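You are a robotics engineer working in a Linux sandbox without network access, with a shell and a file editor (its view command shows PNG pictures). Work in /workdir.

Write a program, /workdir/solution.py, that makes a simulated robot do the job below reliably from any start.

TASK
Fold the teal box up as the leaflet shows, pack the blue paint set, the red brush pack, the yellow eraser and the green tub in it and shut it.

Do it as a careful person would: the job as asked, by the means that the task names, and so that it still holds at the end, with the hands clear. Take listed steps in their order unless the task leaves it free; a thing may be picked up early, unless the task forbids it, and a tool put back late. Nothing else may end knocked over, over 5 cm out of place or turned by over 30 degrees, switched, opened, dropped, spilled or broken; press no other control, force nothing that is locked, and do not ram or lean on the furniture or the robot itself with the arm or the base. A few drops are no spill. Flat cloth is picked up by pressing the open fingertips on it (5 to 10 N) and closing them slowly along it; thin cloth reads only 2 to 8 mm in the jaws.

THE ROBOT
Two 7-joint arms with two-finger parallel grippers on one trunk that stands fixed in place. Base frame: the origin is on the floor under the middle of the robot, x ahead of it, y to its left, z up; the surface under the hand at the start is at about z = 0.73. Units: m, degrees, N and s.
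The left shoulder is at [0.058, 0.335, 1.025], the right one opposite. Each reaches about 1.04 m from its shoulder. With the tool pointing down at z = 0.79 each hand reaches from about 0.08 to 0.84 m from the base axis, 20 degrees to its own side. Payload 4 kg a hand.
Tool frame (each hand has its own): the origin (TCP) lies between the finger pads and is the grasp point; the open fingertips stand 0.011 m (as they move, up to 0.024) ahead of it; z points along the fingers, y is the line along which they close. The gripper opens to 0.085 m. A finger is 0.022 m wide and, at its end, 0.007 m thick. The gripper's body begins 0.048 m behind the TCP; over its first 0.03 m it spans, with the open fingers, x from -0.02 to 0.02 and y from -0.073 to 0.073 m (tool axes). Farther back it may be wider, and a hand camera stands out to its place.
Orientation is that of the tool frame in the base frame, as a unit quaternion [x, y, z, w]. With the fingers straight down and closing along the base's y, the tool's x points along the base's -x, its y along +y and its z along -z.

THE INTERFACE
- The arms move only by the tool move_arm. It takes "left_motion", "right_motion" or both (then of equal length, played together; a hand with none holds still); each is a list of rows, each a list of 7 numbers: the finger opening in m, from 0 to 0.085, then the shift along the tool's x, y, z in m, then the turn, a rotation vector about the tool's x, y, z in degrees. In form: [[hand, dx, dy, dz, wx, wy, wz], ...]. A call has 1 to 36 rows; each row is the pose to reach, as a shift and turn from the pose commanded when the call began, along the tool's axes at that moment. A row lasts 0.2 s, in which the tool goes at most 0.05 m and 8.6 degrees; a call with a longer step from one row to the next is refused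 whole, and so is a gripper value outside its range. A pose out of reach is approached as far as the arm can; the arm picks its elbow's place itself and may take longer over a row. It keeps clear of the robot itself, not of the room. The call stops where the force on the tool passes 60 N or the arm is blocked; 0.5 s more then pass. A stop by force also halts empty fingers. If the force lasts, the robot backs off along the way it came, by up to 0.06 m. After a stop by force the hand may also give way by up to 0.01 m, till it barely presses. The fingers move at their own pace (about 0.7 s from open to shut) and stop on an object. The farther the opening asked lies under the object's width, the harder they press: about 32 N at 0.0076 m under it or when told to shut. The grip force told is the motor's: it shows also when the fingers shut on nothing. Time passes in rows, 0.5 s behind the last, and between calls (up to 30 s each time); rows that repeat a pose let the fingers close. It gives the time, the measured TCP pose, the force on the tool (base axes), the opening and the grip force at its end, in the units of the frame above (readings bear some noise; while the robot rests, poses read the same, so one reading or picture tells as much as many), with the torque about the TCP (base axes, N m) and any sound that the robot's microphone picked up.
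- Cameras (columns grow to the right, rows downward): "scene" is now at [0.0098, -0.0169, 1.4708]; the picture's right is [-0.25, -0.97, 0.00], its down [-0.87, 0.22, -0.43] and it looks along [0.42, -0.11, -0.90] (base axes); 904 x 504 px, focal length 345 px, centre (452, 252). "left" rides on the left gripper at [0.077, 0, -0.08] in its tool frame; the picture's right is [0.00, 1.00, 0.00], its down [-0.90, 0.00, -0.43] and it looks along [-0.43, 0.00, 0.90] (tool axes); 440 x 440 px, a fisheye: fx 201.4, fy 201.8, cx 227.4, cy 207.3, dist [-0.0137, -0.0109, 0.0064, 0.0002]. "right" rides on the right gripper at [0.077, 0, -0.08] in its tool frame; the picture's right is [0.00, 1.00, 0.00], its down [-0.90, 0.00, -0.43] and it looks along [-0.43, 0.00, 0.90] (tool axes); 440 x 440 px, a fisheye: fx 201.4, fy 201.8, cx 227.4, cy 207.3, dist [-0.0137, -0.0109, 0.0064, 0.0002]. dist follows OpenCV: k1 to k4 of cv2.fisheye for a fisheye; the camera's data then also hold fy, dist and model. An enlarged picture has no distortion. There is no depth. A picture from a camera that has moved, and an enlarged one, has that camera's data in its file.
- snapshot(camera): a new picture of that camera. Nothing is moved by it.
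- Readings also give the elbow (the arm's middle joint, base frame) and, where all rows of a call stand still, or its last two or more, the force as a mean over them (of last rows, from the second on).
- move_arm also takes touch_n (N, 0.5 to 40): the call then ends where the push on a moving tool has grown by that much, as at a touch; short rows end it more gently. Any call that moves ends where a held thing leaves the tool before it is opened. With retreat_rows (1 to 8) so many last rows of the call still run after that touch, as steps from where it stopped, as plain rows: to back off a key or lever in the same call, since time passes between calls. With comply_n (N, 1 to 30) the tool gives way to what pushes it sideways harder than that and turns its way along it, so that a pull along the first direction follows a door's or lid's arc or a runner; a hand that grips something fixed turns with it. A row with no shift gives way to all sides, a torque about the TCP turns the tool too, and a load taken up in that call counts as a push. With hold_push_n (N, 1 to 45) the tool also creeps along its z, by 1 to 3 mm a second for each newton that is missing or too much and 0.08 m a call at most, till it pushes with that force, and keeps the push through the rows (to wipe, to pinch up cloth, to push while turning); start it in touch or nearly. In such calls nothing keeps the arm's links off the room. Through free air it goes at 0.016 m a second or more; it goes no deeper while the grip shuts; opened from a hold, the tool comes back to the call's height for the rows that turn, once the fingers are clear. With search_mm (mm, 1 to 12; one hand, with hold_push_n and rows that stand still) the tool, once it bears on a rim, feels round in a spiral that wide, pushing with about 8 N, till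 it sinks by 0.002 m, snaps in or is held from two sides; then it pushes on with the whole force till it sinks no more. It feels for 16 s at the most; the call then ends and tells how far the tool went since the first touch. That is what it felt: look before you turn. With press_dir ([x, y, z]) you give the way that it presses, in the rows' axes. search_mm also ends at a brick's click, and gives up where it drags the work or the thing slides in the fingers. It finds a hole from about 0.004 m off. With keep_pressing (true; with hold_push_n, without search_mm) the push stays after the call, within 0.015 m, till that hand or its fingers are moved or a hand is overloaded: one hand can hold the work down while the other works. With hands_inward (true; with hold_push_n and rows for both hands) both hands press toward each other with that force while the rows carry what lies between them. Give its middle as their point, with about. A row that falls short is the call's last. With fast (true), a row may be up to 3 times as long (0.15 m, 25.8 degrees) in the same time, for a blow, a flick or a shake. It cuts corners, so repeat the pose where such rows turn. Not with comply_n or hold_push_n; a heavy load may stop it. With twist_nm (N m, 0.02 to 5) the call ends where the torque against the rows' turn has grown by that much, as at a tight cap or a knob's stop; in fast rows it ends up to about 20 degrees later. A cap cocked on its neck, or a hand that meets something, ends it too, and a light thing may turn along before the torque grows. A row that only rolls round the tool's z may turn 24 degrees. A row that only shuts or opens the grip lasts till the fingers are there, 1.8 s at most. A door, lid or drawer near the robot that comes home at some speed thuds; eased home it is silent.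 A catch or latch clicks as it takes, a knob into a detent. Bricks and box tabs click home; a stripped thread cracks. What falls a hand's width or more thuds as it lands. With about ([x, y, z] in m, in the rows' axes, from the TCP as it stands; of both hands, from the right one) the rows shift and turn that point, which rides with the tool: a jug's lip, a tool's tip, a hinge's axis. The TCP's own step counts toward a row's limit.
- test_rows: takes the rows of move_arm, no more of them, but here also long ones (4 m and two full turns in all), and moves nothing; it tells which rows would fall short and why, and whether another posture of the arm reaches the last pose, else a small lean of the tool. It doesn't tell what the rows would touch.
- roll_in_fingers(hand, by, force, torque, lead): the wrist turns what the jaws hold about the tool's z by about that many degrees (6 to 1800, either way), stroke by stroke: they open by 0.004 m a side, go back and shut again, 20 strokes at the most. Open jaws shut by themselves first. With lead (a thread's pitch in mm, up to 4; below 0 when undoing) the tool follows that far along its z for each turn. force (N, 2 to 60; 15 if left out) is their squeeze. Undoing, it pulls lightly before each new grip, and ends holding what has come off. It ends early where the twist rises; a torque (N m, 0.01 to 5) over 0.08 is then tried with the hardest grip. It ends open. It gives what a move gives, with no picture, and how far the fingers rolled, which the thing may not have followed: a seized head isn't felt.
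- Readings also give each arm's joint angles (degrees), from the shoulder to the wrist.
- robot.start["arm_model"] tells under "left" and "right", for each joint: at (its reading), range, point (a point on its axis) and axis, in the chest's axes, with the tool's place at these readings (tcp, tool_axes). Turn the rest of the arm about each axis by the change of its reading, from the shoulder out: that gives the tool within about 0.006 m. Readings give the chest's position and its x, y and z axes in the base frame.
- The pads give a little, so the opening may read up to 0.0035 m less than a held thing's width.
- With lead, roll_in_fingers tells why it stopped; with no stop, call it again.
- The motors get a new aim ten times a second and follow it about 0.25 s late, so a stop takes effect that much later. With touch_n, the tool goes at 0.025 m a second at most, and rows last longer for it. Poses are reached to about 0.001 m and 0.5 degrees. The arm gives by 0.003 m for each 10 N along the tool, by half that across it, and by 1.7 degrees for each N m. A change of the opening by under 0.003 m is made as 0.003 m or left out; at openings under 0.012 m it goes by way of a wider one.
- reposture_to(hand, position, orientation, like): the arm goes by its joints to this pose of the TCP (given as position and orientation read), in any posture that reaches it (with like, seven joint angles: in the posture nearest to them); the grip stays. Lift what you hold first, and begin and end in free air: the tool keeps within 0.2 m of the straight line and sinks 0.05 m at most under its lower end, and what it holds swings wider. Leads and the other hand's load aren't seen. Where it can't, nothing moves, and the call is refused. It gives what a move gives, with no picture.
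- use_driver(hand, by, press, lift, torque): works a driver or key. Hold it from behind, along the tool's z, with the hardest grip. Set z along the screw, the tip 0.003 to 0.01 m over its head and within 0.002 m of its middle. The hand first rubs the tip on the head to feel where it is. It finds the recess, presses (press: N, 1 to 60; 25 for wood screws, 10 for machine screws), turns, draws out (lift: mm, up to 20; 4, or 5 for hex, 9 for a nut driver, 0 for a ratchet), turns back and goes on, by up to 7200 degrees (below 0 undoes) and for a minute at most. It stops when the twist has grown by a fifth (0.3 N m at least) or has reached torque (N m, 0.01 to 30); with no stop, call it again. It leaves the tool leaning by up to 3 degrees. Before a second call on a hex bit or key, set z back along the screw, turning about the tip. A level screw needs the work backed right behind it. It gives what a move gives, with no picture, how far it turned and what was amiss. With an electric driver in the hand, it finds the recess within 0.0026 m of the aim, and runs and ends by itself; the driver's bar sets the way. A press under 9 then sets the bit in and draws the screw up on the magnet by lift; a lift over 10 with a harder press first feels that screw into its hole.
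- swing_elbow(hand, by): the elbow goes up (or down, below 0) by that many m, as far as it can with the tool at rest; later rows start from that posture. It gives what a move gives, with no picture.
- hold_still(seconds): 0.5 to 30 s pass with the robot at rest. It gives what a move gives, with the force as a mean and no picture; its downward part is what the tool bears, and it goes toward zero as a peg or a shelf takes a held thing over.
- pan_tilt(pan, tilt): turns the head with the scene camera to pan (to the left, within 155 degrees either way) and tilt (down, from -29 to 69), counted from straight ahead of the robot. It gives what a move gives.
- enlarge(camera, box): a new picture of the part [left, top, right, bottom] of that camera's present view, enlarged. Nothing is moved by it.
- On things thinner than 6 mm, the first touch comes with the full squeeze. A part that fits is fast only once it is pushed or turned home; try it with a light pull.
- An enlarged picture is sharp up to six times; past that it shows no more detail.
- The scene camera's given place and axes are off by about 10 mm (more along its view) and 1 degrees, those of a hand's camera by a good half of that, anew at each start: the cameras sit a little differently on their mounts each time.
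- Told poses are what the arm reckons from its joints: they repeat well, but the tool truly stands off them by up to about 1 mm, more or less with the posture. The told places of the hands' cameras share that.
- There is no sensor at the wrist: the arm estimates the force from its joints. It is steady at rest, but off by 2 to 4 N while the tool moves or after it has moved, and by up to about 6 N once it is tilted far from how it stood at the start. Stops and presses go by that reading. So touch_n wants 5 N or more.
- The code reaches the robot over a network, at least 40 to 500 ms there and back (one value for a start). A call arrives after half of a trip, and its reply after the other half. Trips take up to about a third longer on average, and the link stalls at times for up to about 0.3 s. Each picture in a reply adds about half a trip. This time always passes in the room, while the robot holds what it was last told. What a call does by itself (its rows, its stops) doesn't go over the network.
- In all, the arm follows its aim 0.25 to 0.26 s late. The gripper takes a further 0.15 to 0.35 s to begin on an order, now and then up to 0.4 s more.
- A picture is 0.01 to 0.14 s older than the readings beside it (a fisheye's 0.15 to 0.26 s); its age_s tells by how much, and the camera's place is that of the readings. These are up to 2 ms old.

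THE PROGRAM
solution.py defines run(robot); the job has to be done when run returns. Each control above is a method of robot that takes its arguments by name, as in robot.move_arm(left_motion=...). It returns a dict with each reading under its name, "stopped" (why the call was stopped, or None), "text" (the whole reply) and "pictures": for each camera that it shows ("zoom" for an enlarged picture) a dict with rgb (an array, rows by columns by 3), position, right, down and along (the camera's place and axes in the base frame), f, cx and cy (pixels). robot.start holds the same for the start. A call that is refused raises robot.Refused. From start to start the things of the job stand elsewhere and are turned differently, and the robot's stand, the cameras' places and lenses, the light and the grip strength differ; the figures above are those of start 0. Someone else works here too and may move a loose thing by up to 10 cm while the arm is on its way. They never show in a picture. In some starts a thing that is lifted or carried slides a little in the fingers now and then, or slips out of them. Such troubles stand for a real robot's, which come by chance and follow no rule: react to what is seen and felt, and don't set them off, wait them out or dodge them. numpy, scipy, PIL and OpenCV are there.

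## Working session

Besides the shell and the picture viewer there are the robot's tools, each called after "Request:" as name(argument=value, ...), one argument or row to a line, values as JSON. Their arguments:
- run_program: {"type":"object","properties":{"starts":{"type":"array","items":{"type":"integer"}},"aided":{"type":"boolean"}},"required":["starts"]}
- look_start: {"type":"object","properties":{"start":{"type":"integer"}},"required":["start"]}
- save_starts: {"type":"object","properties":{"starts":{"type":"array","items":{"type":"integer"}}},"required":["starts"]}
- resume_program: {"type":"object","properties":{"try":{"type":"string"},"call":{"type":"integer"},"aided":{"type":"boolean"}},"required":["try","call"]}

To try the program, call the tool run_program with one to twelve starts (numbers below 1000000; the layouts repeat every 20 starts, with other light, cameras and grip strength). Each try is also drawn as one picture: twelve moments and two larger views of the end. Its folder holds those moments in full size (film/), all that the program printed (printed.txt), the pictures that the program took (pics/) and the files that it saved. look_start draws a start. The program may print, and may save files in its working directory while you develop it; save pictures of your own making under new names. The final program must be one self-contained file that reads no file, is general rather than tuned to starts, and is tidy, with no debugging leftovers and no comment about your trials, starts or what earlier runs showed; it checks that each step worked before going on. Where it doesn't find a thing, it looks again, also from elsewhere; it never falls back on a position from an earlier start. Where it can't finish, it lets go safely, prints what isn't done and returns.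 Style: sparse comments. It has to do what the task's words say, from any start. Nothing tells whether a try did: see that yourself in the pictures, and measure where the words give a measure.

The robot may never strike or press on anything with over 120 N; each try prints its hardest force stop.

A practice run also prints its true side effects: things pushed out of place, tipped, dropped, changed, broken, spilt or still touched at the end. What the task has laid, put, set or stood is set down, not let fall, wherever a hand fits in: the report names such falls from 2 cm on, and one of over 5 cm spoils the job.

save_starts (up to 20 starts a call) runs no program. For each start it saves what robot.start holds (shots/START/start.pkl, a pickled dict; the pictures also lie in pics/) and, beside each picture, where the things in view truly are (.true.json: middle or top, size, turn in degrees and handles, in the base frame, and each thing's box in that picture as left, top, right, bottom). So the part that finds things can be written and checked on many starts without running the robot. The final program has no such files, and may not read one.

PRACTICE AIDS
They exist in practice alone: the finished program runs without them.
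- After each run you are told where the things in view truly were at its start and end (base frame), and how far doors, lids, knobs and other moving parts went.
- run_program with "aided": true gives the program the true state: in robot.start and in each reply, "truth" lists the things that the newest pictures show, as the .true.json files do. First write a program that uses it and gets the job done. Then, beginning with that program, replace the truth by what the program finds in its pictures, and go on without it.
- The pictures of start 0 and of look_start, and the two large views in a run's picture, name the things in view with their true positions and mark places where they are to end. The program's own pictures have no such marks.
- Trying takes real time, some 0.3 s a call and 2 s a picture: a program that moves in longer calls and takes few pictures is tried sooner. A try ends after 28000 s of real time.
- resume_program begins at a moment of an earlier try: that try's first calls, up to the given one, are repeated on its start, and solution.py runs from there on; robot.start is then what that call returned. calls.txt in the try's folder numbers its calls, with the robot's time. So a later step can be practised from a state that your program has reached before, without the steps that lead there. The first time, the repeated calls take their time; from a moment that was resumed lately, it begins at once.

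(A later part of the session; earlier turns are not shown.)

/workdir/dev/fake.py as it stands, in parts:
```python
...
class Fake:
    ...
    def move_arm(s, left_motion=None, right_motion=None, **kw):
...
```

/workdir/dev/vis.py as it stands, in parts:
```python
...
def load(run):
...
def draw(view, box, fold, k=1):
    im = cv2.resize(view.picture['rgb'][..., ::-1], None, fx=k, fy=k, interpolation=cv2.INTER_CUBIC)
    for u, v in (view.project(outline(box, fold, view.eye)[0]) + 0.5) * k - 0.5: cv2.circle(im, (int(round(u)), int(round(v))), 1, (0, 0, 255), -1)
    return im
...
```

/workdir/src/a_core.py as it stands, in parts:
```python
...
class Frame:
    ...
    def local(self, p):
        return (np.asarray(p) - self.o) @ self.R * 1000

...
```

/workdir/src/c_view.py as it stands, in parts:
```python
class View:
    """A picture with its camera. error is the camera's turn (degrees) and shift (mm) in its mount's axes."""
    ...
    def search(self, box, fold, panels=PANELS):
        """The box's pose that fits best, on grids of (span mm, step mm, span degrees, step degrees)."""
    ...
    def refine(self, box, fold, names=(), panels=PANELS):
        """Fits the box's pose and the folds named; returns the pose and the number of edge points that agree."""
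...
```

```bash
cd /workdir && cut -c1-150 runs/046_start10/log.txt | grep -v ' snap$\| enla$' | sed -n '17,100p' | grep -v 'hold:69\|park:\|crack:799\|crack:803'; sed -n '30,36p' runs/046_start16/calls.txt | cut -c1-250
```

```text
 25 survey:733 t74 L(23,116,194.5) w0.0
 27 survey:735 t79 L(55,387,285.3) w0.0
== stage 1 place_blank (after call 28)
 30 place_blank:776 t91 L(-128,1,101.2) w30.0 R(127,1,102.1) w30.0
 32 carry:755 t92 L(-127,1,26.5) w30.0 R(127,0,28.1) w30.0
 33 carry:757 t94 L(-126,-0,3.5) e(0,-0,2) w30.0 R(126,0,2.3) w30.0
 34 carry:758 t96 L(-119,-1,9.5) e(-9,-1,-2) F(-8,1,-1) w31.2 R(113,-1,10.9) e(3,-1,-0) F(9,1,-2) w31.2 box(-3,-1 y-0 t1)
 35 carry:759 t104 L(-161,-12,11.3) w30.0 R(24,-130,10.3) w30.0 box(-46,-41 y-19 t0)
 36 carry:759 t105 L(-165,-14,11.3) w30.0 R(12,-144,9.7) w30.0
 37 carry:760 t107 L(-179,-4,27.4) w30.0 R(27,-155,26.3) w30.0 box(-40,-44 y-19 t0)
 38 carry:761 t109 L(-179,-5,102.6) w30.0 R(27,-155,101.1) w30.0
 39 place_blank:767 enla box(9,50 y17 t0)
    saw MOVED to 0.519 -0.194 5
 41 place_blank:776 t111 L(-128,-0,103.6) w30.0 R(127,-0,101.9) w30.0 box(-0,1 y-0 t0)
 43 carry:755 t113 L(-127,-1,28.0) w30.0 R(127,0,26.9) w30.0
 44 carry:757 t114 L(-127,0,2.6) w30.0 R(127,-0,3.8) w29.6
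 45 carry:758 t116 L(-123,0,4.0) e(-13,0,-8) F(-13,-0,-10) w31.5 R(110,-0,12.2) w30.0 box(-6,-1 y-0 t0)
 46 carry:759 t121 L(-128,-11,12.2) w30.0 R(82,-76,12.5) w30.0 box(4,-1 y-1 t0)
 47 carry:760 t123 L(-145,-6,29.3) w30.0 R(98,-82,28.4) w30.0 box(10,-3 y-1 t0)
 48 carry:761 t124 L(-145,-7,103.7) w30.0 R(98,-82,103.0) F(0,-1,-5) w30.0
 49 place_blank:767 enla box(20,49 y16 t0)
    saw MOVED to 0.530 -0.197 4
 51 place_blank:776 t127 L(-128,1,102.5) w30.0 R(127,-0,103.5) w30.0 box(-0,1 y-0 t0)
 53 carry:755 t128 L(-128,0,28.7) w30.0 R(127,-0,29.0) w30.0
 54 carry:757 t130 L(-126,-0,4.7) e(0,-0,2) F(1,1,6) w30.0 R(127,0,3.7) w30.0
 55 carry:758 t132 L(-118,-1,9.5) e(-7,-2,-3) F(-8,-0,-0) w31.2 R(115,-1,12.6) e(4,-1,0) F(10,1,-4) w31.2
 56 carry:759 t136 L(-146,-10,9.1) e(-7,0,-3) F(-6,2,-0) w31.2 R(77,-74,12.7) e(4,-3,1) F(10,-2,-2) w31.2 box(-34,-42 y-16 t1)
 57 carry:760 t139 L(-156,-5,28.2) w30.0 R(89,-76,27.8) w30.0 box(-33,-40 y-16 t0)
 58 carry:761 t140 L(-155,-5,103.5) w30.0 R(89,-76,103.0) w30.0
 59 place_blank:767 enla box(-0,1 y0 t0)
== stage 2 fold_sides (after call 59)
 60 bend_side:809 t142 L(-127,35,103.1) w30.0
 64 hold:701 t146 R(19,-55,6.3) e(1,0,8) F(-2,-1,13) w51.3
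 65 hold:703 t148 R(19,-55,6.0) e(1,0,14) F(-5,-3,27) w52.1
 68 crack:801 t152 L(-117,35,3.3) e(-5,-0,1) F(-9,3,5) w31.2
 69 crack:802 t157 L(-84,35,37.9) w30.0 R(23,-55,6.0) e(4,1,14) F(-1,-1,25) w52.1 box(7,1 y-2 t0) S- 3
 71 crack:804 t162 L(-127,35,27.8) w30.0
 72 bend_side:819 t164 L(-112,35,4.9) w30.0
 73 bend_side:820 t166 L(-85,35,34.4) w30.0 S- 5
 74 bend_side:822 t169 L(-33,35,27.0) w30.0
 75 bend_side:829 t180
 76 bend_side:830 t182 L(-87,35,82.8) w30.0
    saw S- 5/5
 80 bend_side:809 t188 L(-126,35,102.0) w30.0 box(1,1 y-0 t0)
 84 hold:701 t193 R(19,-55,6.4) e(1,-0,8) F(-2,1,14) w50.5
 85 hold:703 t194 R(19,-55,6.1) e(1,0,16) F(-5,-2,30) w52.1
 88 crack:801 t198 L(-116,35,4.8) e(-4,-1,2) F(-7,3,7) w30.8
 89 crack:802 t202 L(-89,35,37.5) e(-4,-1,-1) F(-7,1,0) w30.8 R(22,-54,6.2) e(4,1,16) F(-1,-1,28) w52.1 box(6,1 y-1 t0) S- 54
 91 crack:804 t207 L(-127,35,27.6) w30.0 S- 28
 92 bend_side:819 t209 L(-111,34,5.7) e(0,-1,2) w30.0 S- 14
 93 bend_side:820 t212 L(-89,35,35.5) e(-4,-0,1) F(-6,2,2) w30.8 S- 52
 94 bend_side:822 t215 L(-33,34,32.5) e(0,-1,6) F(-2,1,5) w30.4 S- 135
 95 bend_side:828 t216 L(-32,34,31.4) e(0,-1,7) F(-4,2,7) w30.4 S- 138 EF- -5 EB- -5
 96 bend_side:829 t226 EF- -9 EB- -9
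 97 bend_side:830 t229 L(-86,36,83.7) w30.0 S- 82 EF- -1 EB- -1
    saw S- 82/82
101 bend_side:809 t234 R(126,-34,102.5) w30.4 box(1,0 y-0 t0)
105 hold:701 t239 L(-18,55,7.2) e(0,0,9) F(-2,3,13) w50.9
106 hold:703 t241 L(-17,55,6.8) e(1,-0,21) F(-7,8,30) w52.8
109 crack:801 t245 R(116,-36,4.0) e(4,-1,1) F(7,-0,-3) w31.2
110 crack:802 t249 R(93,-39,43.0) e(8,-4,5) F(11,-4,4) w31.9 box(-2,-1 y-2 t0) S+ 51
112 crack:804 t254 R(127,-35,28.1) w30.4 S+ 26
113 bend_side:819 t257 R(111,-35,4.4) w30.4 S+ 17
114 bend_side:820 t260 R(89,-35,35.2) e(3,0,1) F(5,2,-1) w31.2 S+ 58
115 bend_side:822 t262 R(37,-34,31.7) e(3,1,5) F(3,1,5) w30.8 S+ 136 EB+ -2 EF+ -2
116 bend_side:828 t264 R(37,-34,27.5) e(6,1,7) F(7,1,10) w31.5 S+ 141 EB+ -12 EF+ -12
117 bend_side:829 t274 S+ 145 EB+ -25 EF+ -25
118 bend_side:830 t276 R(88,-35,82.9) w30.4 S+ 86 EB+ -11 EF+ -11
30 78.6 s move_arm
31 78.8 s enlarge
32 80.3 s move_arm
33 81.2 s move_arm
34 83.2 s move_arm
35 91.1 s move_arm
36 92.6 s move_arm
```

```bash
cd /workdir && cut -c1-150 runs/046_start1/log.txt | grep -v ' snap$\| enla$' | sed -n '/stage 4/,$p' | head -40; ls dev; grep -n "def carry" -A22 dev/*.py | head -50
```

```text
== stage 4 fold_front (after call 145)
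146 hold:695 t331 R(1,-26,83.9) w49.9
148 hold:698 t333 R(0,-26,15.3) w49.9
149 hold:701 t334 R(1,-26,8.3) e(1,-0,7) F(-2,1,18) w51.7
150 hold:703 t336 R(1,-26,8.0) e(1,0,13) F(-3,-1,32) w53.9
152 raise_front:875 t339 L(-0,189,94.1) w29.7
153 crack:799 t340 L(1,189,27.9) w29.7
154 crack:801 t343 L(-0,178,4.0) e(-0,5,1) F(-0,11,5) w31.7
155 crack:802 t347 L(0,149,46.9) e(0,4,7) F(-3,11,13) w31.9 I62 T5
156 crack:803 t351 L(0,145,41.3) w30.4 I56 T10 F2
157 crack:804 t352 L(-0,189,28.2) w29.9 I29 T1 F1
158 raise_front:878 t355 L(-0,174,4.7) w29.9 I21 T-2
159 raise_front:879 t358 L(-1,117,78.0) w29.9 I28
160 raise_front:880 t362 L(-1,44,91.7) w29.9
161 raise_front:881 t365 L(-1,161,123.9) w29.9
    saw F 0/1 I 30/28
163 raise_front:875 t367 L(-1,189,92.8) w29.9
164 raise_front:878 t371 L(-0,173,4.4) w30.8 I21
165 raise_front:879 t375 L(-1,117,76.8) w29.9 I28
166 raise_front:880 t378 L(0,43,91.0) w29.9
167 raise_front:881 t382 L(0,159,123.2) w29.9
    saw F 0/1 I 30/28
169 raise_front:875 t383 L(-1,190,92.9) w29.9
170 raise_front:878 t387 L(0,174,4.7) w29.9 I21
171 raise_front:879 t391 L(-0,118,77.0) w29.9 I28
172 raise_front:880 t394 L(-1,44,90.2) w29.9
173 raise_front:881 t398 L(-0,161,122.9) w29.9
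    saw F 0/1 I 30/28
175 raise_front:875 t400 L(0,189,93.3) w29.9
176 raise_front:878 t404 L(-0,174,4.9) w30.4 I21
177 raise_front:879 t407 L(-0,118,77.2) w29.9 I28 T-0
178 raise_front:880 t411 L(-0,43,90.7) w29.9
179 raise_front:881 t414 L(-0,160,123.2) w29.9
    saw F 0/1 I 30/28
181 raise_front:875 t416 L(-0,190,92.8) w29.9
182 raise_front:878 t420 L(0,174,5.3) w30.4 I22
183 raise_front:879 t424 L(0,118,76.4) w29.9 I28
184 raise_front:880 t427 L(1,43,91.2) w29.9
185 raise_front:881 t431 L(1,161,123.6) w29.9
    saw F 0/1 I 30/28
arm.py
dbg.py
dry.py
e1.py
e10.py
e11.py
e12.py
e13.py
e14.py
e15.py
e2.py
e3.py
e4.py
e5.py
e6.py
e7.py
e8.py
e9.py
fake.py
handgrid.py
lay.py
lib.py
mk.sh
p1.py
p2.py
p3.py
p4.py
vis.py
dev/p1.py:74:def carry(g, B, T, X, Y):
dev/p1.py-75-    take(g, B, X, Y)
dev/p1.py-76-    dy = (T.yaw - B.yaw + 180) % 360 - 180
dev/p1.py-77-    n = int(max(abs(dy) / 3, np.linalg.norm(T.o - B.o) / 0.01)) + 2
dev/p1.py-78-    both(g, [pads(Frame(B.o + (T.o - B.o) * t, B.yaw + dy * t), X - 6, Y, 9) for t in np.linspace(0, 1, n)]); log(g, T, 'carried')
dev/p1.py-79-    both(g, [pads(T, X - 5, Y, 2), pads(T, X + 9, Y, 2), pads(T, X + 9, Y, 25)], step=0.006); log(g, T, 'set', ())
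dev/p1.py-80-
dev/p1.py-81-
dev/p1.py-82-def buckle(g, B, X0, L, Y, top=33):
dev/p1.py-83-    take(g, B, X0 + L, Y)
dev/p1.py-84-    z = L * sind(top)
dev/p1.py-85-    for X in (X0 + L - 10, X0 + L - 16, X0 + L * cosd(top) - 15):
dev/p1.py-86-        e, dz = give(g, B)
dev/p1.py-87-        both(g, [pads(B, X, Y, z, dz=dz)], step=0.004); log(g, B, 'sq')
dev/p1.py-88-    g.last = g.robot.hold_still(seconds=4); log(g, B, 'held', ())
dev/p1.py-89-    both(g, [pads(B, X0 + L + 9, Y, z), pads(B, X0 + L + 9, Y, 15)], step=0.01); g.free(); log(g, B, 'rest', ())
dev/p1.py-90-
dev/p1.py-91-
dev/p1.py-92-def fold(g, B, h, hinge, out, cam, L, top, r, wait=10, a0=12):
dev/p1.py-93-    Q = pad(B, hinge, out, cam)
dev/p1.py-94-    g.go(**{h: Q(L + 9, 30)}); g.go(**{h: [Q(L + 8, 1), Q(L * cosd(a0) - 5, 1)]}, step=0.007)
dev/p1.py-95-    g.go(**{h: [Q(L * cosd(a) - 7, 1 + (L - 5) * (sind(a) - sind(a0))) for a in np.linspace(a0, 60, 5)[1:]]}, step=0.005); log(g, B, 'a60', (h,))
dev/p1.py-96-    P = lambda a: Q(r * cosd(a), 1.3 + r * sind(a), -15)
```

```bash
cd /workdir && cat > solution.py <<'E'
def run(robot):
    rows=[[0.03,0,0,0.025*(i+1),0,0,0] for i in range(3)]
    r=robot.test_rows(left_motion=rows,right_motion=rows); print({k:v for k,v in r.items() if k!='text'}); print(r['text'][:700])
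    r=robot.move_arm(left_motion=rows,right_motion=rows); print([l for l in r['text'].split('\n') if not any(w in l for w in ('torque','orientation','chest','grip_w','grasp'))])
    r=robot.swing_elbow(hand='right',by=-0.08); print(r['right_elbow'],r['stopped'])
    rows=[[0.03,0,0,0.025*(i+1),0,0,0] for i in range(2)]
    r=robot.move_arm(left_motion=rows,right_motion=rows); print(r['left_position'],r['right_position'])
E
```

```text
(no output)
```

Request:
resume_program(
  try="046_start16",
  call=31,
)

```text
start 16: the program ran to its end; ended at 84 s after 4 calls; force stops 0; side effects: starter box right side is still touched; starter box left side is still touched; picture: runs/047_start16/film.png
truly, at the start (base frame, m): teal box middle [0.35, -0.144, 0.731], turned -156.0 degrees; blue paint set middle [0.463, 0.189, 0.752], turned -109.0 degrees; teal box inside top [0.351, -0.146, 0.733], turned -156.0 degrees; red brush pack middle [0.546, 0.16, 0.751], turned -109.0 degrees; yellow eraser middle [0.385, 0.261, 0.751], turned -109.0 degrees; green tub middle [0.357, 0.182, 0.76], turned -109.0 degrees; teal box left front ear middle [0.403, 0.002, 0.731], turned to -0.0 degrees (shut 90.0, open 0.0); teal box front wall middle [0.305, -0.042, 0.731], turned to -0.0 degrees (shut 90.0, open 0.0); teal box wall top middle [0.294, -0.015, 0.731], turned to -0.0 degrees (shut 90.0, open 0.0); teal box left side middle [0.449, -0.101, 0.731], turned to -0.0 degrees (shut 90.0, open 0.0); teal box inner wall middle [0.282, 0.011, 0.731], turned to -0.0 degrees (shut 90.0, open 0.0); teal box right front ear middle [0.207, -0.084, 0.731], turned to -0.0 degrees (shut 90.0, open 0.0); teal box right side middle [0.252, -0.187, 0.731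], turned to -0.0 degrees (shut 90.0, open 0.0); teal box left back ear middle [0.493, -0.204, 0.731], turned to 0.0 degrees (shut 90.0, open 0.0); teal box back wall middle [0.396, -0.247, 0.731], turned to -0.0 degrees (shut 90.0, open 0.0); starter goods board middle [0.452, 0.193, 0.736], turned -109.0 degrees
truly, at the end (base frame, m): teal box middle [0.351, -0.144, 0.732], turned -156.0 degrees; blue paint set middle [0.463, 0.189, 0.752], turned -109.0 degrees; teal box inside top [0.351, -0.146, 0.733], turned -156.0 degrees; red brush pack middle [0.546, 0.16, 0.751], turned -109.0 degrees; yellow eraser middle [0.385, 0.261, 0.751], turned -109.0 degrees; green tub middle [0.357, 0.182, 0.76], turned -109.0 degrees; teal box right front ear middle [0.207, -0.084, 0.732], turned to 1.5 degrees (shut 90.0, open 0.0); teal box left front ear middle [0.403, 0.002, 0.732], turned to 0.9 degrees (shut 90.0, open 0.0); teal box right side middle [0.252, -0.187, 0.731], turned to -0.1 degrees (shut 90.0, open 0.0); teal box left side middle [0.449, -0.101, 0.731], turned to -0.1 degrees (shut 90.0, open 0.0); teal box front wall middle [0.305, -0.042, 0.732], turned to 0.0 degrees (shut 90.0, open 0.0); teal box wall top middle [0.294, -0.015, 0.732], turned to -0.0 degrees (shut 90.0, open 0.0); teal box inner wall middle [0.282, 0.011, 0.732], turned to -0.0 degrees (shut 90.0, open 0.0); teal box right back ear middle [0.298, -0.29, 0.732], turned to 0.0 degrees (shut 90.0, open 0.0); teal box left back ear middle [0.493, -0.204, 0.732], turned to 0.0 degrees (shut 90.0, open 0.0); teal box back wall middle [0.396, -0.247, 0.732], turned to -0.1 degrees (shut 90.0, open 0.0)
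truly, parts that move: teal box left front ear turns from 90 (shut) to 0 (open) degrees: -0 at the start, -0 to 0.9 on the way, 0.9 at the end; teal box front wall turns from 90 (shut) to 0 (open) degrees: -0 at the start, -0 to -0 on the way, 0 at the end; teal box wall top turns from 90 (shut) to 0 (open) degrees: -0 at the start, -0 to -0 on the way, -0 at the end; teal box left side turns from 90 (shut) to 0 (open) degrees: -0 at the start, -0.1 to -0 on the way, -0.1 at the end; teal box inner wall turns from 90 (shut) to 0 (open) degrees: -0 at the start, -0 to -0 on the way, -0 at the end; teal box right front ear turns from 90 (shut) to 0 (open) degrees: -0 at the start, -0 to 1.5 on the way, 1.5 at the end; teal box right side turns from 90 (shut) to 0 (open) degrees: -0 at the start, -0.1 to -0 on the way, -0.1 at the end; teal box left back ear turns from 90 (shut) to 0 (open) degrees: 0 at the start, 0 to 0 on the way, 0 at the end
{'stopped': None, 'every row is in reach': '', 'pictures': {}}
every row is in reach
['clock: 80.4', 'left_position: [0.2123, -0.1294, 0.7817]', 'left_wrist_force: [0.7, -0.9, 2.1]', 'left_joint angles: [94.0, 45.7, 28.0, 97.7, -17.5, 42.6, -174.1]', 'left_elbow: [0.0451, 0.027, 1.317]', 'right_position: [0.4318, -0.0322, 0.7814]', 'right_wrist_force: [-0.5, -0.2, 0.0]', 'right_joint angles: [21.1, 49.8, -27.7, 90.1, 23.0, 53.8, -122.7]', 'right_elbow: [0.3599, -0.2211, 1.299]', "left joints allow a turn about the tool's z of: [360.0, 0.0]", "right joints allow a turn about the tool's z of: [90.0, -330.0]", 'head pan, tilt: [-9.9, 60.0]']
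[0.4349, -0.302, 1.2139] None
[0.2198, -0.1267, 0.7518] [0.4344, -0.031, 0.754]
```

```bash
cd /workdir && cat > tmp/t8.py <<'E'
exec(open('/workdir/dev/vis.py').read())
d='/workdir/runs/'+sys.argv[1]; I=load(sys.argv[1]); k=pickle.load(open(d+'/stage1.pkl','rb')); print('edge',k['table']['edge'],{c:np.round(e,1).tolist() for c,e in k['error'].items()})
ims=[]
for n in map(int,sys.argv[2:]):
    i=[i for i in I if i['n']==n][0]; v=View(i['pic'],np.array(k['error'][i['camera']]),i['mount'])
    b,s=v.refine(i['box'],i['fold']); f,m=v.refine(v.search(i['box'],i['fold']),i['fold']); print(n,s,m,i['box'].local(b.o).round(),i['box'].local(f.o).round())
    ims.append(draw(v,i['box'],i['fold']))
cv2.imwrite('/workdir/tmp/a.png',np.hstack(ims))
E
python3 tmp/t8.py 046_start16 31 43; python3 tmp/t8.py 046_start10 >/dev/null 2>&1; for r in 1 10; do python3 -c "
import pickle;print(pickle.load(open('runs/046_start$r/stage1.pkl','rb'))['table']['edge'])"; done
```

```text
edge 0.175 {'left': [-0.3, 0.3, 0.2, -1.3, 7.2, 3.6], 'right': [0.8, 0.1, -0.4, -8.4, 6.7, -2.3], 'scene': [-0.0, 0.2, -0.1, 4.1, -7.0, -2.7]}
31 204 204 [ 0. -1.  0.] [ 0. -1.  0.]
43 5 5 [-1.  1.  0.] [169.  60.   0.]
0.225
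0.375
```

View /workdir/tmp/a.png

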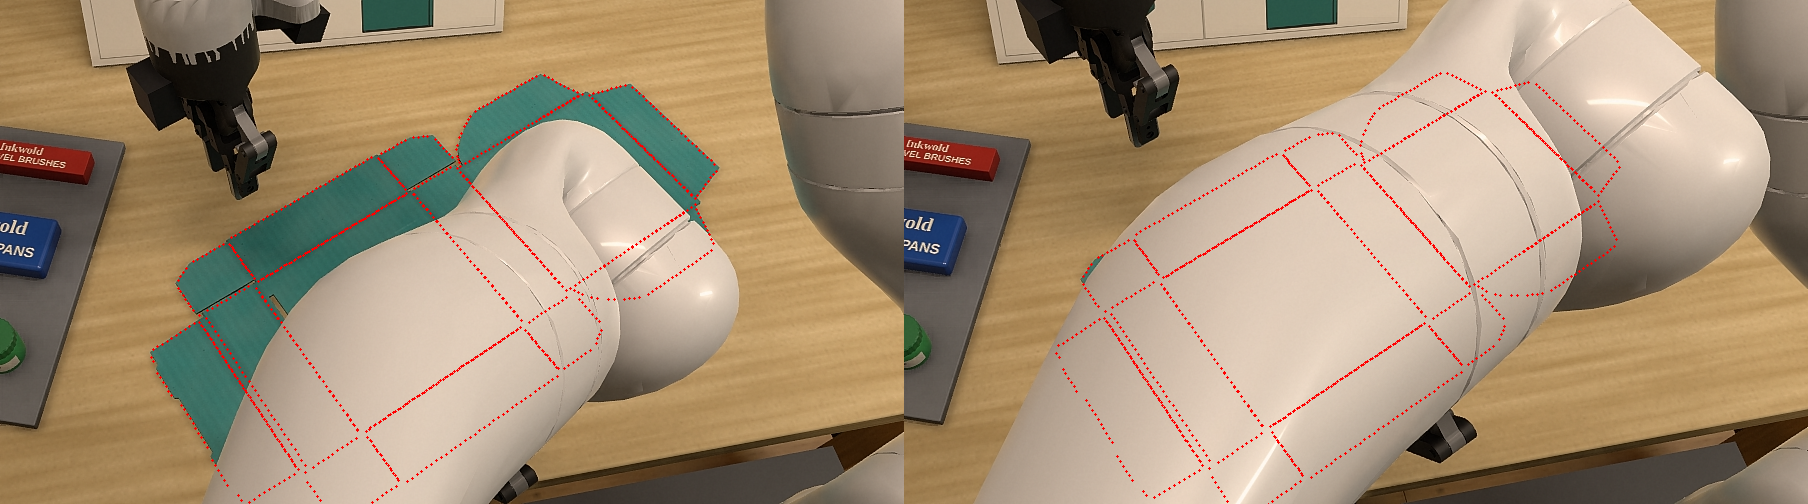

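```bash
cd /workdir; wc -l src/*.py; cat src/a_core.py src/b_model.py
```

```text
  166 src/a_core.py
  103 src/b_model.py
  115 src/c_eyes.py
  165 src/c_view.py
  593 src/d_job.py
   11 src/mk.py
   56 src/t_truth.py
  127 src/z_dev.py
 1336 total
"""Folds the teal box as its leaflet shows, packs the four goods and shuts it.

Box frame (mm): origin on the table under the middle of the floor, Y toward the front wall,
X along that wall and away from the robot.
"""
import re
from itertools import permutations, product

import cv2
import numpy as np
from scipy.ndimage import map_coordinates
from scipy.optimize import least_squares
from scipy.spatial.transform import Rotation as Rot

HANDS = ('left', 'right')
EX, EY, EZ = np.eye(3)


class Failed(Exception):
    pass


def sind(a):
    return np.sin(np.radians(a))


def cosd(a):
    return np.cos(np.radians(a))


def wrap(a, period=360):
    return (a + period / 2) % period - period / 2


def turn(axis, deg):
    return Rot.from_rotvec(np.asarray(axis) / np.linalg.norm(axis) * np.radians(deg)).as_matrix()


def tip_ahead(opening):
    s = (opening / 2 - 0.0055) / 0.0575
    return 0.011 + 0.0575 * (np.sqrt(1 - s * s) - 0.766)


def stance(cam, lean=0.0, toward=0.0):
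    """Fingers down, the hand's camera at heading cam, the hand leaning toward heading toward."""
    x = turn(EZ, cam) @ EX
    return turn(turn(EZ, toward) @ EY, lean) @ np.column_stack([x, np.cross(-EZ, x), -EZ])


class Pose:
    def __init__(self, p, R, w):
        self.p, self.R, self.w = np.array(p, float), R, w

    def moved(self, d=(0, 0, 0), w=None):
        return Pose(self.p + d, self.R, self.w if w is None else w)

    def backed(self, d, w=None):
        return self.moved(-self.R[:, 2] * d, w)

    def toward(self, other, t):
        r = Rot.from_matrix(self.R.T @ other.R).as_rotvec()
        return Pose(self.p + (other.p - self.p) * t, self.R @ Rot.from_rotvec(r * t).as_matrix(), other.w)


class Frame:
    def __init__(self, o, yaw):
        self.o, self.yaw, self.R = np.array(o, float), yaw, turn(EZ, yaw)

    def world(self, mm):
        return self.o + np.asarray(mm, float) @ self.R.T / 1000

    def local(self, p):
        return (np.asarray(p) - self.o) @ self.R * 1000

    def toward(self, other, t):
        return Frame(self.o + (other.o - self.o) * t, self.yaw + wrap(other.yaw - self.yaw) * t)

    def near(self, other, mm, deg=180, period=360):
        return np.linalg.norm(self.local(other.o)[:2]) < mm and abs(wrap(self.yaw - other.yaw, period)) <= deg

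    def tip(self, mm, R, w=0.0, at=(0, 0, 0)):
        """The pose that brings at (mm, tool axes, from between the fingertips) to mm."""
        R = self.R @ R
        return Pose(self.world(mm) - R @ (np.array(at) / 1000 + EZ * tip_ahead(w)), R, w)


class Rig:
    """Moves the hands through absolute poses."""

    def __init__(self, robot):
        self.robot, self.last = robot, robot.start
        self.cmd = {h: self.measured(h) for h in HANDS}

    def measured(self, h):
        r = self.last
        return Pose(r[h + '_position'], Rot.from_quat(r[h + '_orientation']).as_matrix(), r[h + '_grip_width'])

    def force(self, h):
        return np.array(self.last[h + '_wrist_force'])

    def lag(self, h):
        """How far the hand is pushed off its commanded place, in mm."""
        return (self.measured(h).p - self.cmd[h].p) * 1000

    def sync(self, *hands):
        for h in hands or HANDS:
            self.cmd[h] = self.measured(h).moved(w=self.cmd[h].w)

    def wait(self, seconds):
        self.last = self.robot.hold_still(seconds=seconds)

    def rows(self, paths, step, deg):
        rows, at = {h: [] for h in paths}, self.cmd
        for i in range(max(map(len, paths.values()))):
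            to = {h: p[min(i, len(p) - 1)] for h, p in paths.items()}
            n = max(max(np.linalg.norm(to[h].p - at[h].p) / step,
                        np.degrees(Rot.from_matrix(at[h].R.T @ to[h].R).magnitude()) / deg) for h in paths)
            n = max(1, int(np.ceil(n - 1e-6)))
            for h in paths:
                rows[h] += [at[h].toward(to[h], (j + 1) / n) for j in range(n)]
            at = to
        return rows

    def play(self, rows, options):
        motion = {}
        for h, poses in rows.items():
            c, self.cmd[h] = self.cmd[h], poses[-1]
            motion[h + '_motion'] = [[float(np.clip(q.w, 0, 0.085)), *map(float, c.R.T @ (q.p - c.p)),
                                      *map(float, Rot.from_matrix(c.R.T @ q.R).as_rotvec(degrees=True))] for q in poses]
        self.last = self.robot.move_arm(**motion, **options)
        return self.last['stopped']

    def go(self, left=None, right=None, step=0.03, deg=8.0, carrying=False, **options):
        """Returns False if the move was stopped."""
        paths = {h: p if isinstance(p, list) else [p] for h, p in zip(HANDS, (left, right)) if p is not None}
        for _ in range(40):
            rows, done = self.rows(paths, step, deg), 36
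            why = self.play({h: r[:done] for h, r in rows.items()}, options)
            if why:
                row = re.search(r'row (\d+)', why)
                done = int(row.group(1)) - 1 if row else 0
                for h in paths:
                    self.cmd[h] = rows[h][min(done, len(rows[h]) - 1)]
                # A stop also takes the push off the hand that holds the box down.
                pressing = {h: [self.cmd[h]] for h in HANDS if h not in paths and self.lag(h)[2] > 3}
                self.sync()
                if pressing and self.play(self.rows(pressing, 0.006, deg), {}):
                    self.sync()
                # Card that springs off a finger is told as a held thing leaving the tool.
                if carrying or 'left the tool' not in why:
                    return False
            paths = {h: r[done:] for h, r in rows.items()}
            if not any(paths.values()):
                return True
        return False

    def move(self, h, path, **options):
        return self.go(**{h: path}, **options)

    def both(self, pairs, **options):
        return self.go(**{h: [p[h] for p in pairs] for h in HANDS}, **options)

    def reposture(self, h, pose):
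        self.last = self.robot.reposture_to(hand=h, position=pose.p.tolist(), like=[0, 40, 0, 90, 0, 60, -100],
                                            orientation=Rot.from_matrix(pose.R).as_quat().tolist())
        self.sync(h)


CARD = 2.6
EAR_FOOT = 85


def mirrored(half):
    return [(-x, y) for x, y in half[:1]] + half + [(-x, y) for x, y in half[:0:-1]]


def blank():
    """name: (parent, outline as it lies flat); an outline runs anticlockwise and begins with its crease."""
    shapes = {
        'floor': (None, mirrored([(81.5, -86.6), (81.5, 86.6)])),
        'front': ('floor', mirrored([(82, 86.6), (82, 137.8)])),
        'top': ('front', mirrored([(82, 137.8), (82, 144.5)])),
        'inner': ('top', mirrored([(78.5, 144.5), (76.5, 194.7), (63, 194.7), (61, 197.2), (28, 197.2), (26, 194.7)])),
        'back': ('floor', mirrored([(-82, -86.6), (-82, -137.7)])),
        'lid': ('back', mirrored([(-77.5, -137.7), (-77.5, -300.7)])),
        'flap': ('lid', mirrored([(-72.4, -300.7), (-60.4, -343.7)]))}
    ear = lambda end: [(EAR_FOOT, 83.3), (130.8, 83.3), (130.8, end - 20), (120, end), (EAR_FOOT, end)]
    for s, tag in ((-1, '-'), (1, '+')):
        for name, parent, outline, e in (
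                ('side', 'floor', [(81.5, 83.3), (81.5, -83.3), (132.7, -83.3), (132.7, 83.3)], 1),
                ('front ear', 'side' + tag, ear(143.7), 1), ('back ear', 'side' + tag, ear(141.5), -1),
                ('wing', 'lid', [(77.5, -142.7), (77.5, -295), (120, -278), (120, -190), (109.5, -170.7),
                                 (101.5, -158.2), (91.5, -148.2)], 1)):
            points = [(s * x, e * y) for x, y in outline]
            shapes[name + tag] = parent, points if s * e > 0 else points[1::-1] + points[:1:-1]
    return shapes


class Panel:
    def __init__(self, parent, outline):
        corners = np.array([(x, y, CARD / 2) for x, y in outline])
        self.parent, self.pivot, self.axis = parent, corners[0], corners[1] - corners[0]
        points, tangents = [], []
        for a, b in zip(corners, np.roll(corners, -1, 0)):
            if abs(a[0]) == abs(b[0]) == EAR_FOOT:
                continue
            length = np.linalg.norm(b - a)
            for s in np.linspace(0, 1, int(length / 5) + 2)[1:-1]:
                points.append(a + (b - a) * s)
                tangents.append((b - a) / length)
        self.points, self.tangents = np.array(points), np.array(tangents)


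PANELS = {name: Panel(*shape) for name, shape in blank().items()}
FLAT = dict.fromkeys(PANELS, 0.0)


def descendants(name):
    return [name] + [d for n, p in PANELS.items() if p.parent == name for d in descendants(n)]


def outline(box, fold, eye, names=PANELS):
    """Points on the edges of the faces that look toward eye, the edges' directions and their outward normals."""
    placed = {'floor': (np.eye(3), np.zeros(3))}

    def place(name):
        if name not in placed:
            panel = PANELS[name]
            (R, t), bend = place(panel.parent), turn(panel.axis, fold[name])
            placed[name] = R @ bend, t + R @ (panel.pivot - bend @ panel.pivot)
        return placed[name]

    parts, eye = [], box.local(eye)
    for name in names:
        (R, t), panel = place(name), PANELS[name]
        points, tangents = panel.points @ R.T + t, panel.tangents @ R.T
        face = R[:, 2] * np.sign(R[:, 2] @ (eye - points[0]))
        parts.append((points + face * CARD / 2, tangents, panel.tangents[:, [1, 0, 2]] * [1, -1, 0] @ R.T))
    points, tangents, normals = map(np.vstack, zip(*parts))
    return box.world(points), tangents @ box.R.T, normals @ box.R.T


class Good:
    """size is (along the fingers' width, between the fingers, height); place and heading are in the box frame."""

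    def __init__(self, name, size, place, heading, hues, saturation):
        self.name, self.size, self.place, self.heading = name, size, place, heading
        self.hues, self.saturation, self.round = hues, saturation, size[0] == size[1]

    def postures(self):
        """Its size upright, then as it may lie after a fall."""
        if self.round:
            return [self.size, self.size[::-1]]
        return [self.size] + [s for s in permutations(self.size) if s[0] > s[1] and s[2] != self.size[2] and s[2] < 40]

    def corners(self, size):
        x, y, z = np.array(size) / 2
        ring = [(cosd(a), sind(a)) for a in range(0, 360, 15)]
        if not self.round:
            return np.array(list(product((-x, x), (-y, y), (0, 2 * z))))
        if size == self.size:
            return np.array([(x * c, y * s, h) for c, s in ring for h in (0, 2 * z)])
        return np.array([(end, y * c, z + z * s) for c, s in ring for end in (-x, x)])


GOODS = (Good('red brush pack', (128, 26, 18), (0, -57), 0, (-12, 18), 0.42),
         Good('blue paint set', (112, 52, 21), (0, -3), 0, (205, 250), 0.33),
         Good('yellow eraser', (34, 44, 18), (-28, 47), 90, (41, 62), 0.62),
         Good('green tub', (36, 36, 37), (29, 47), 90, (85, 146), 0.2))
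```

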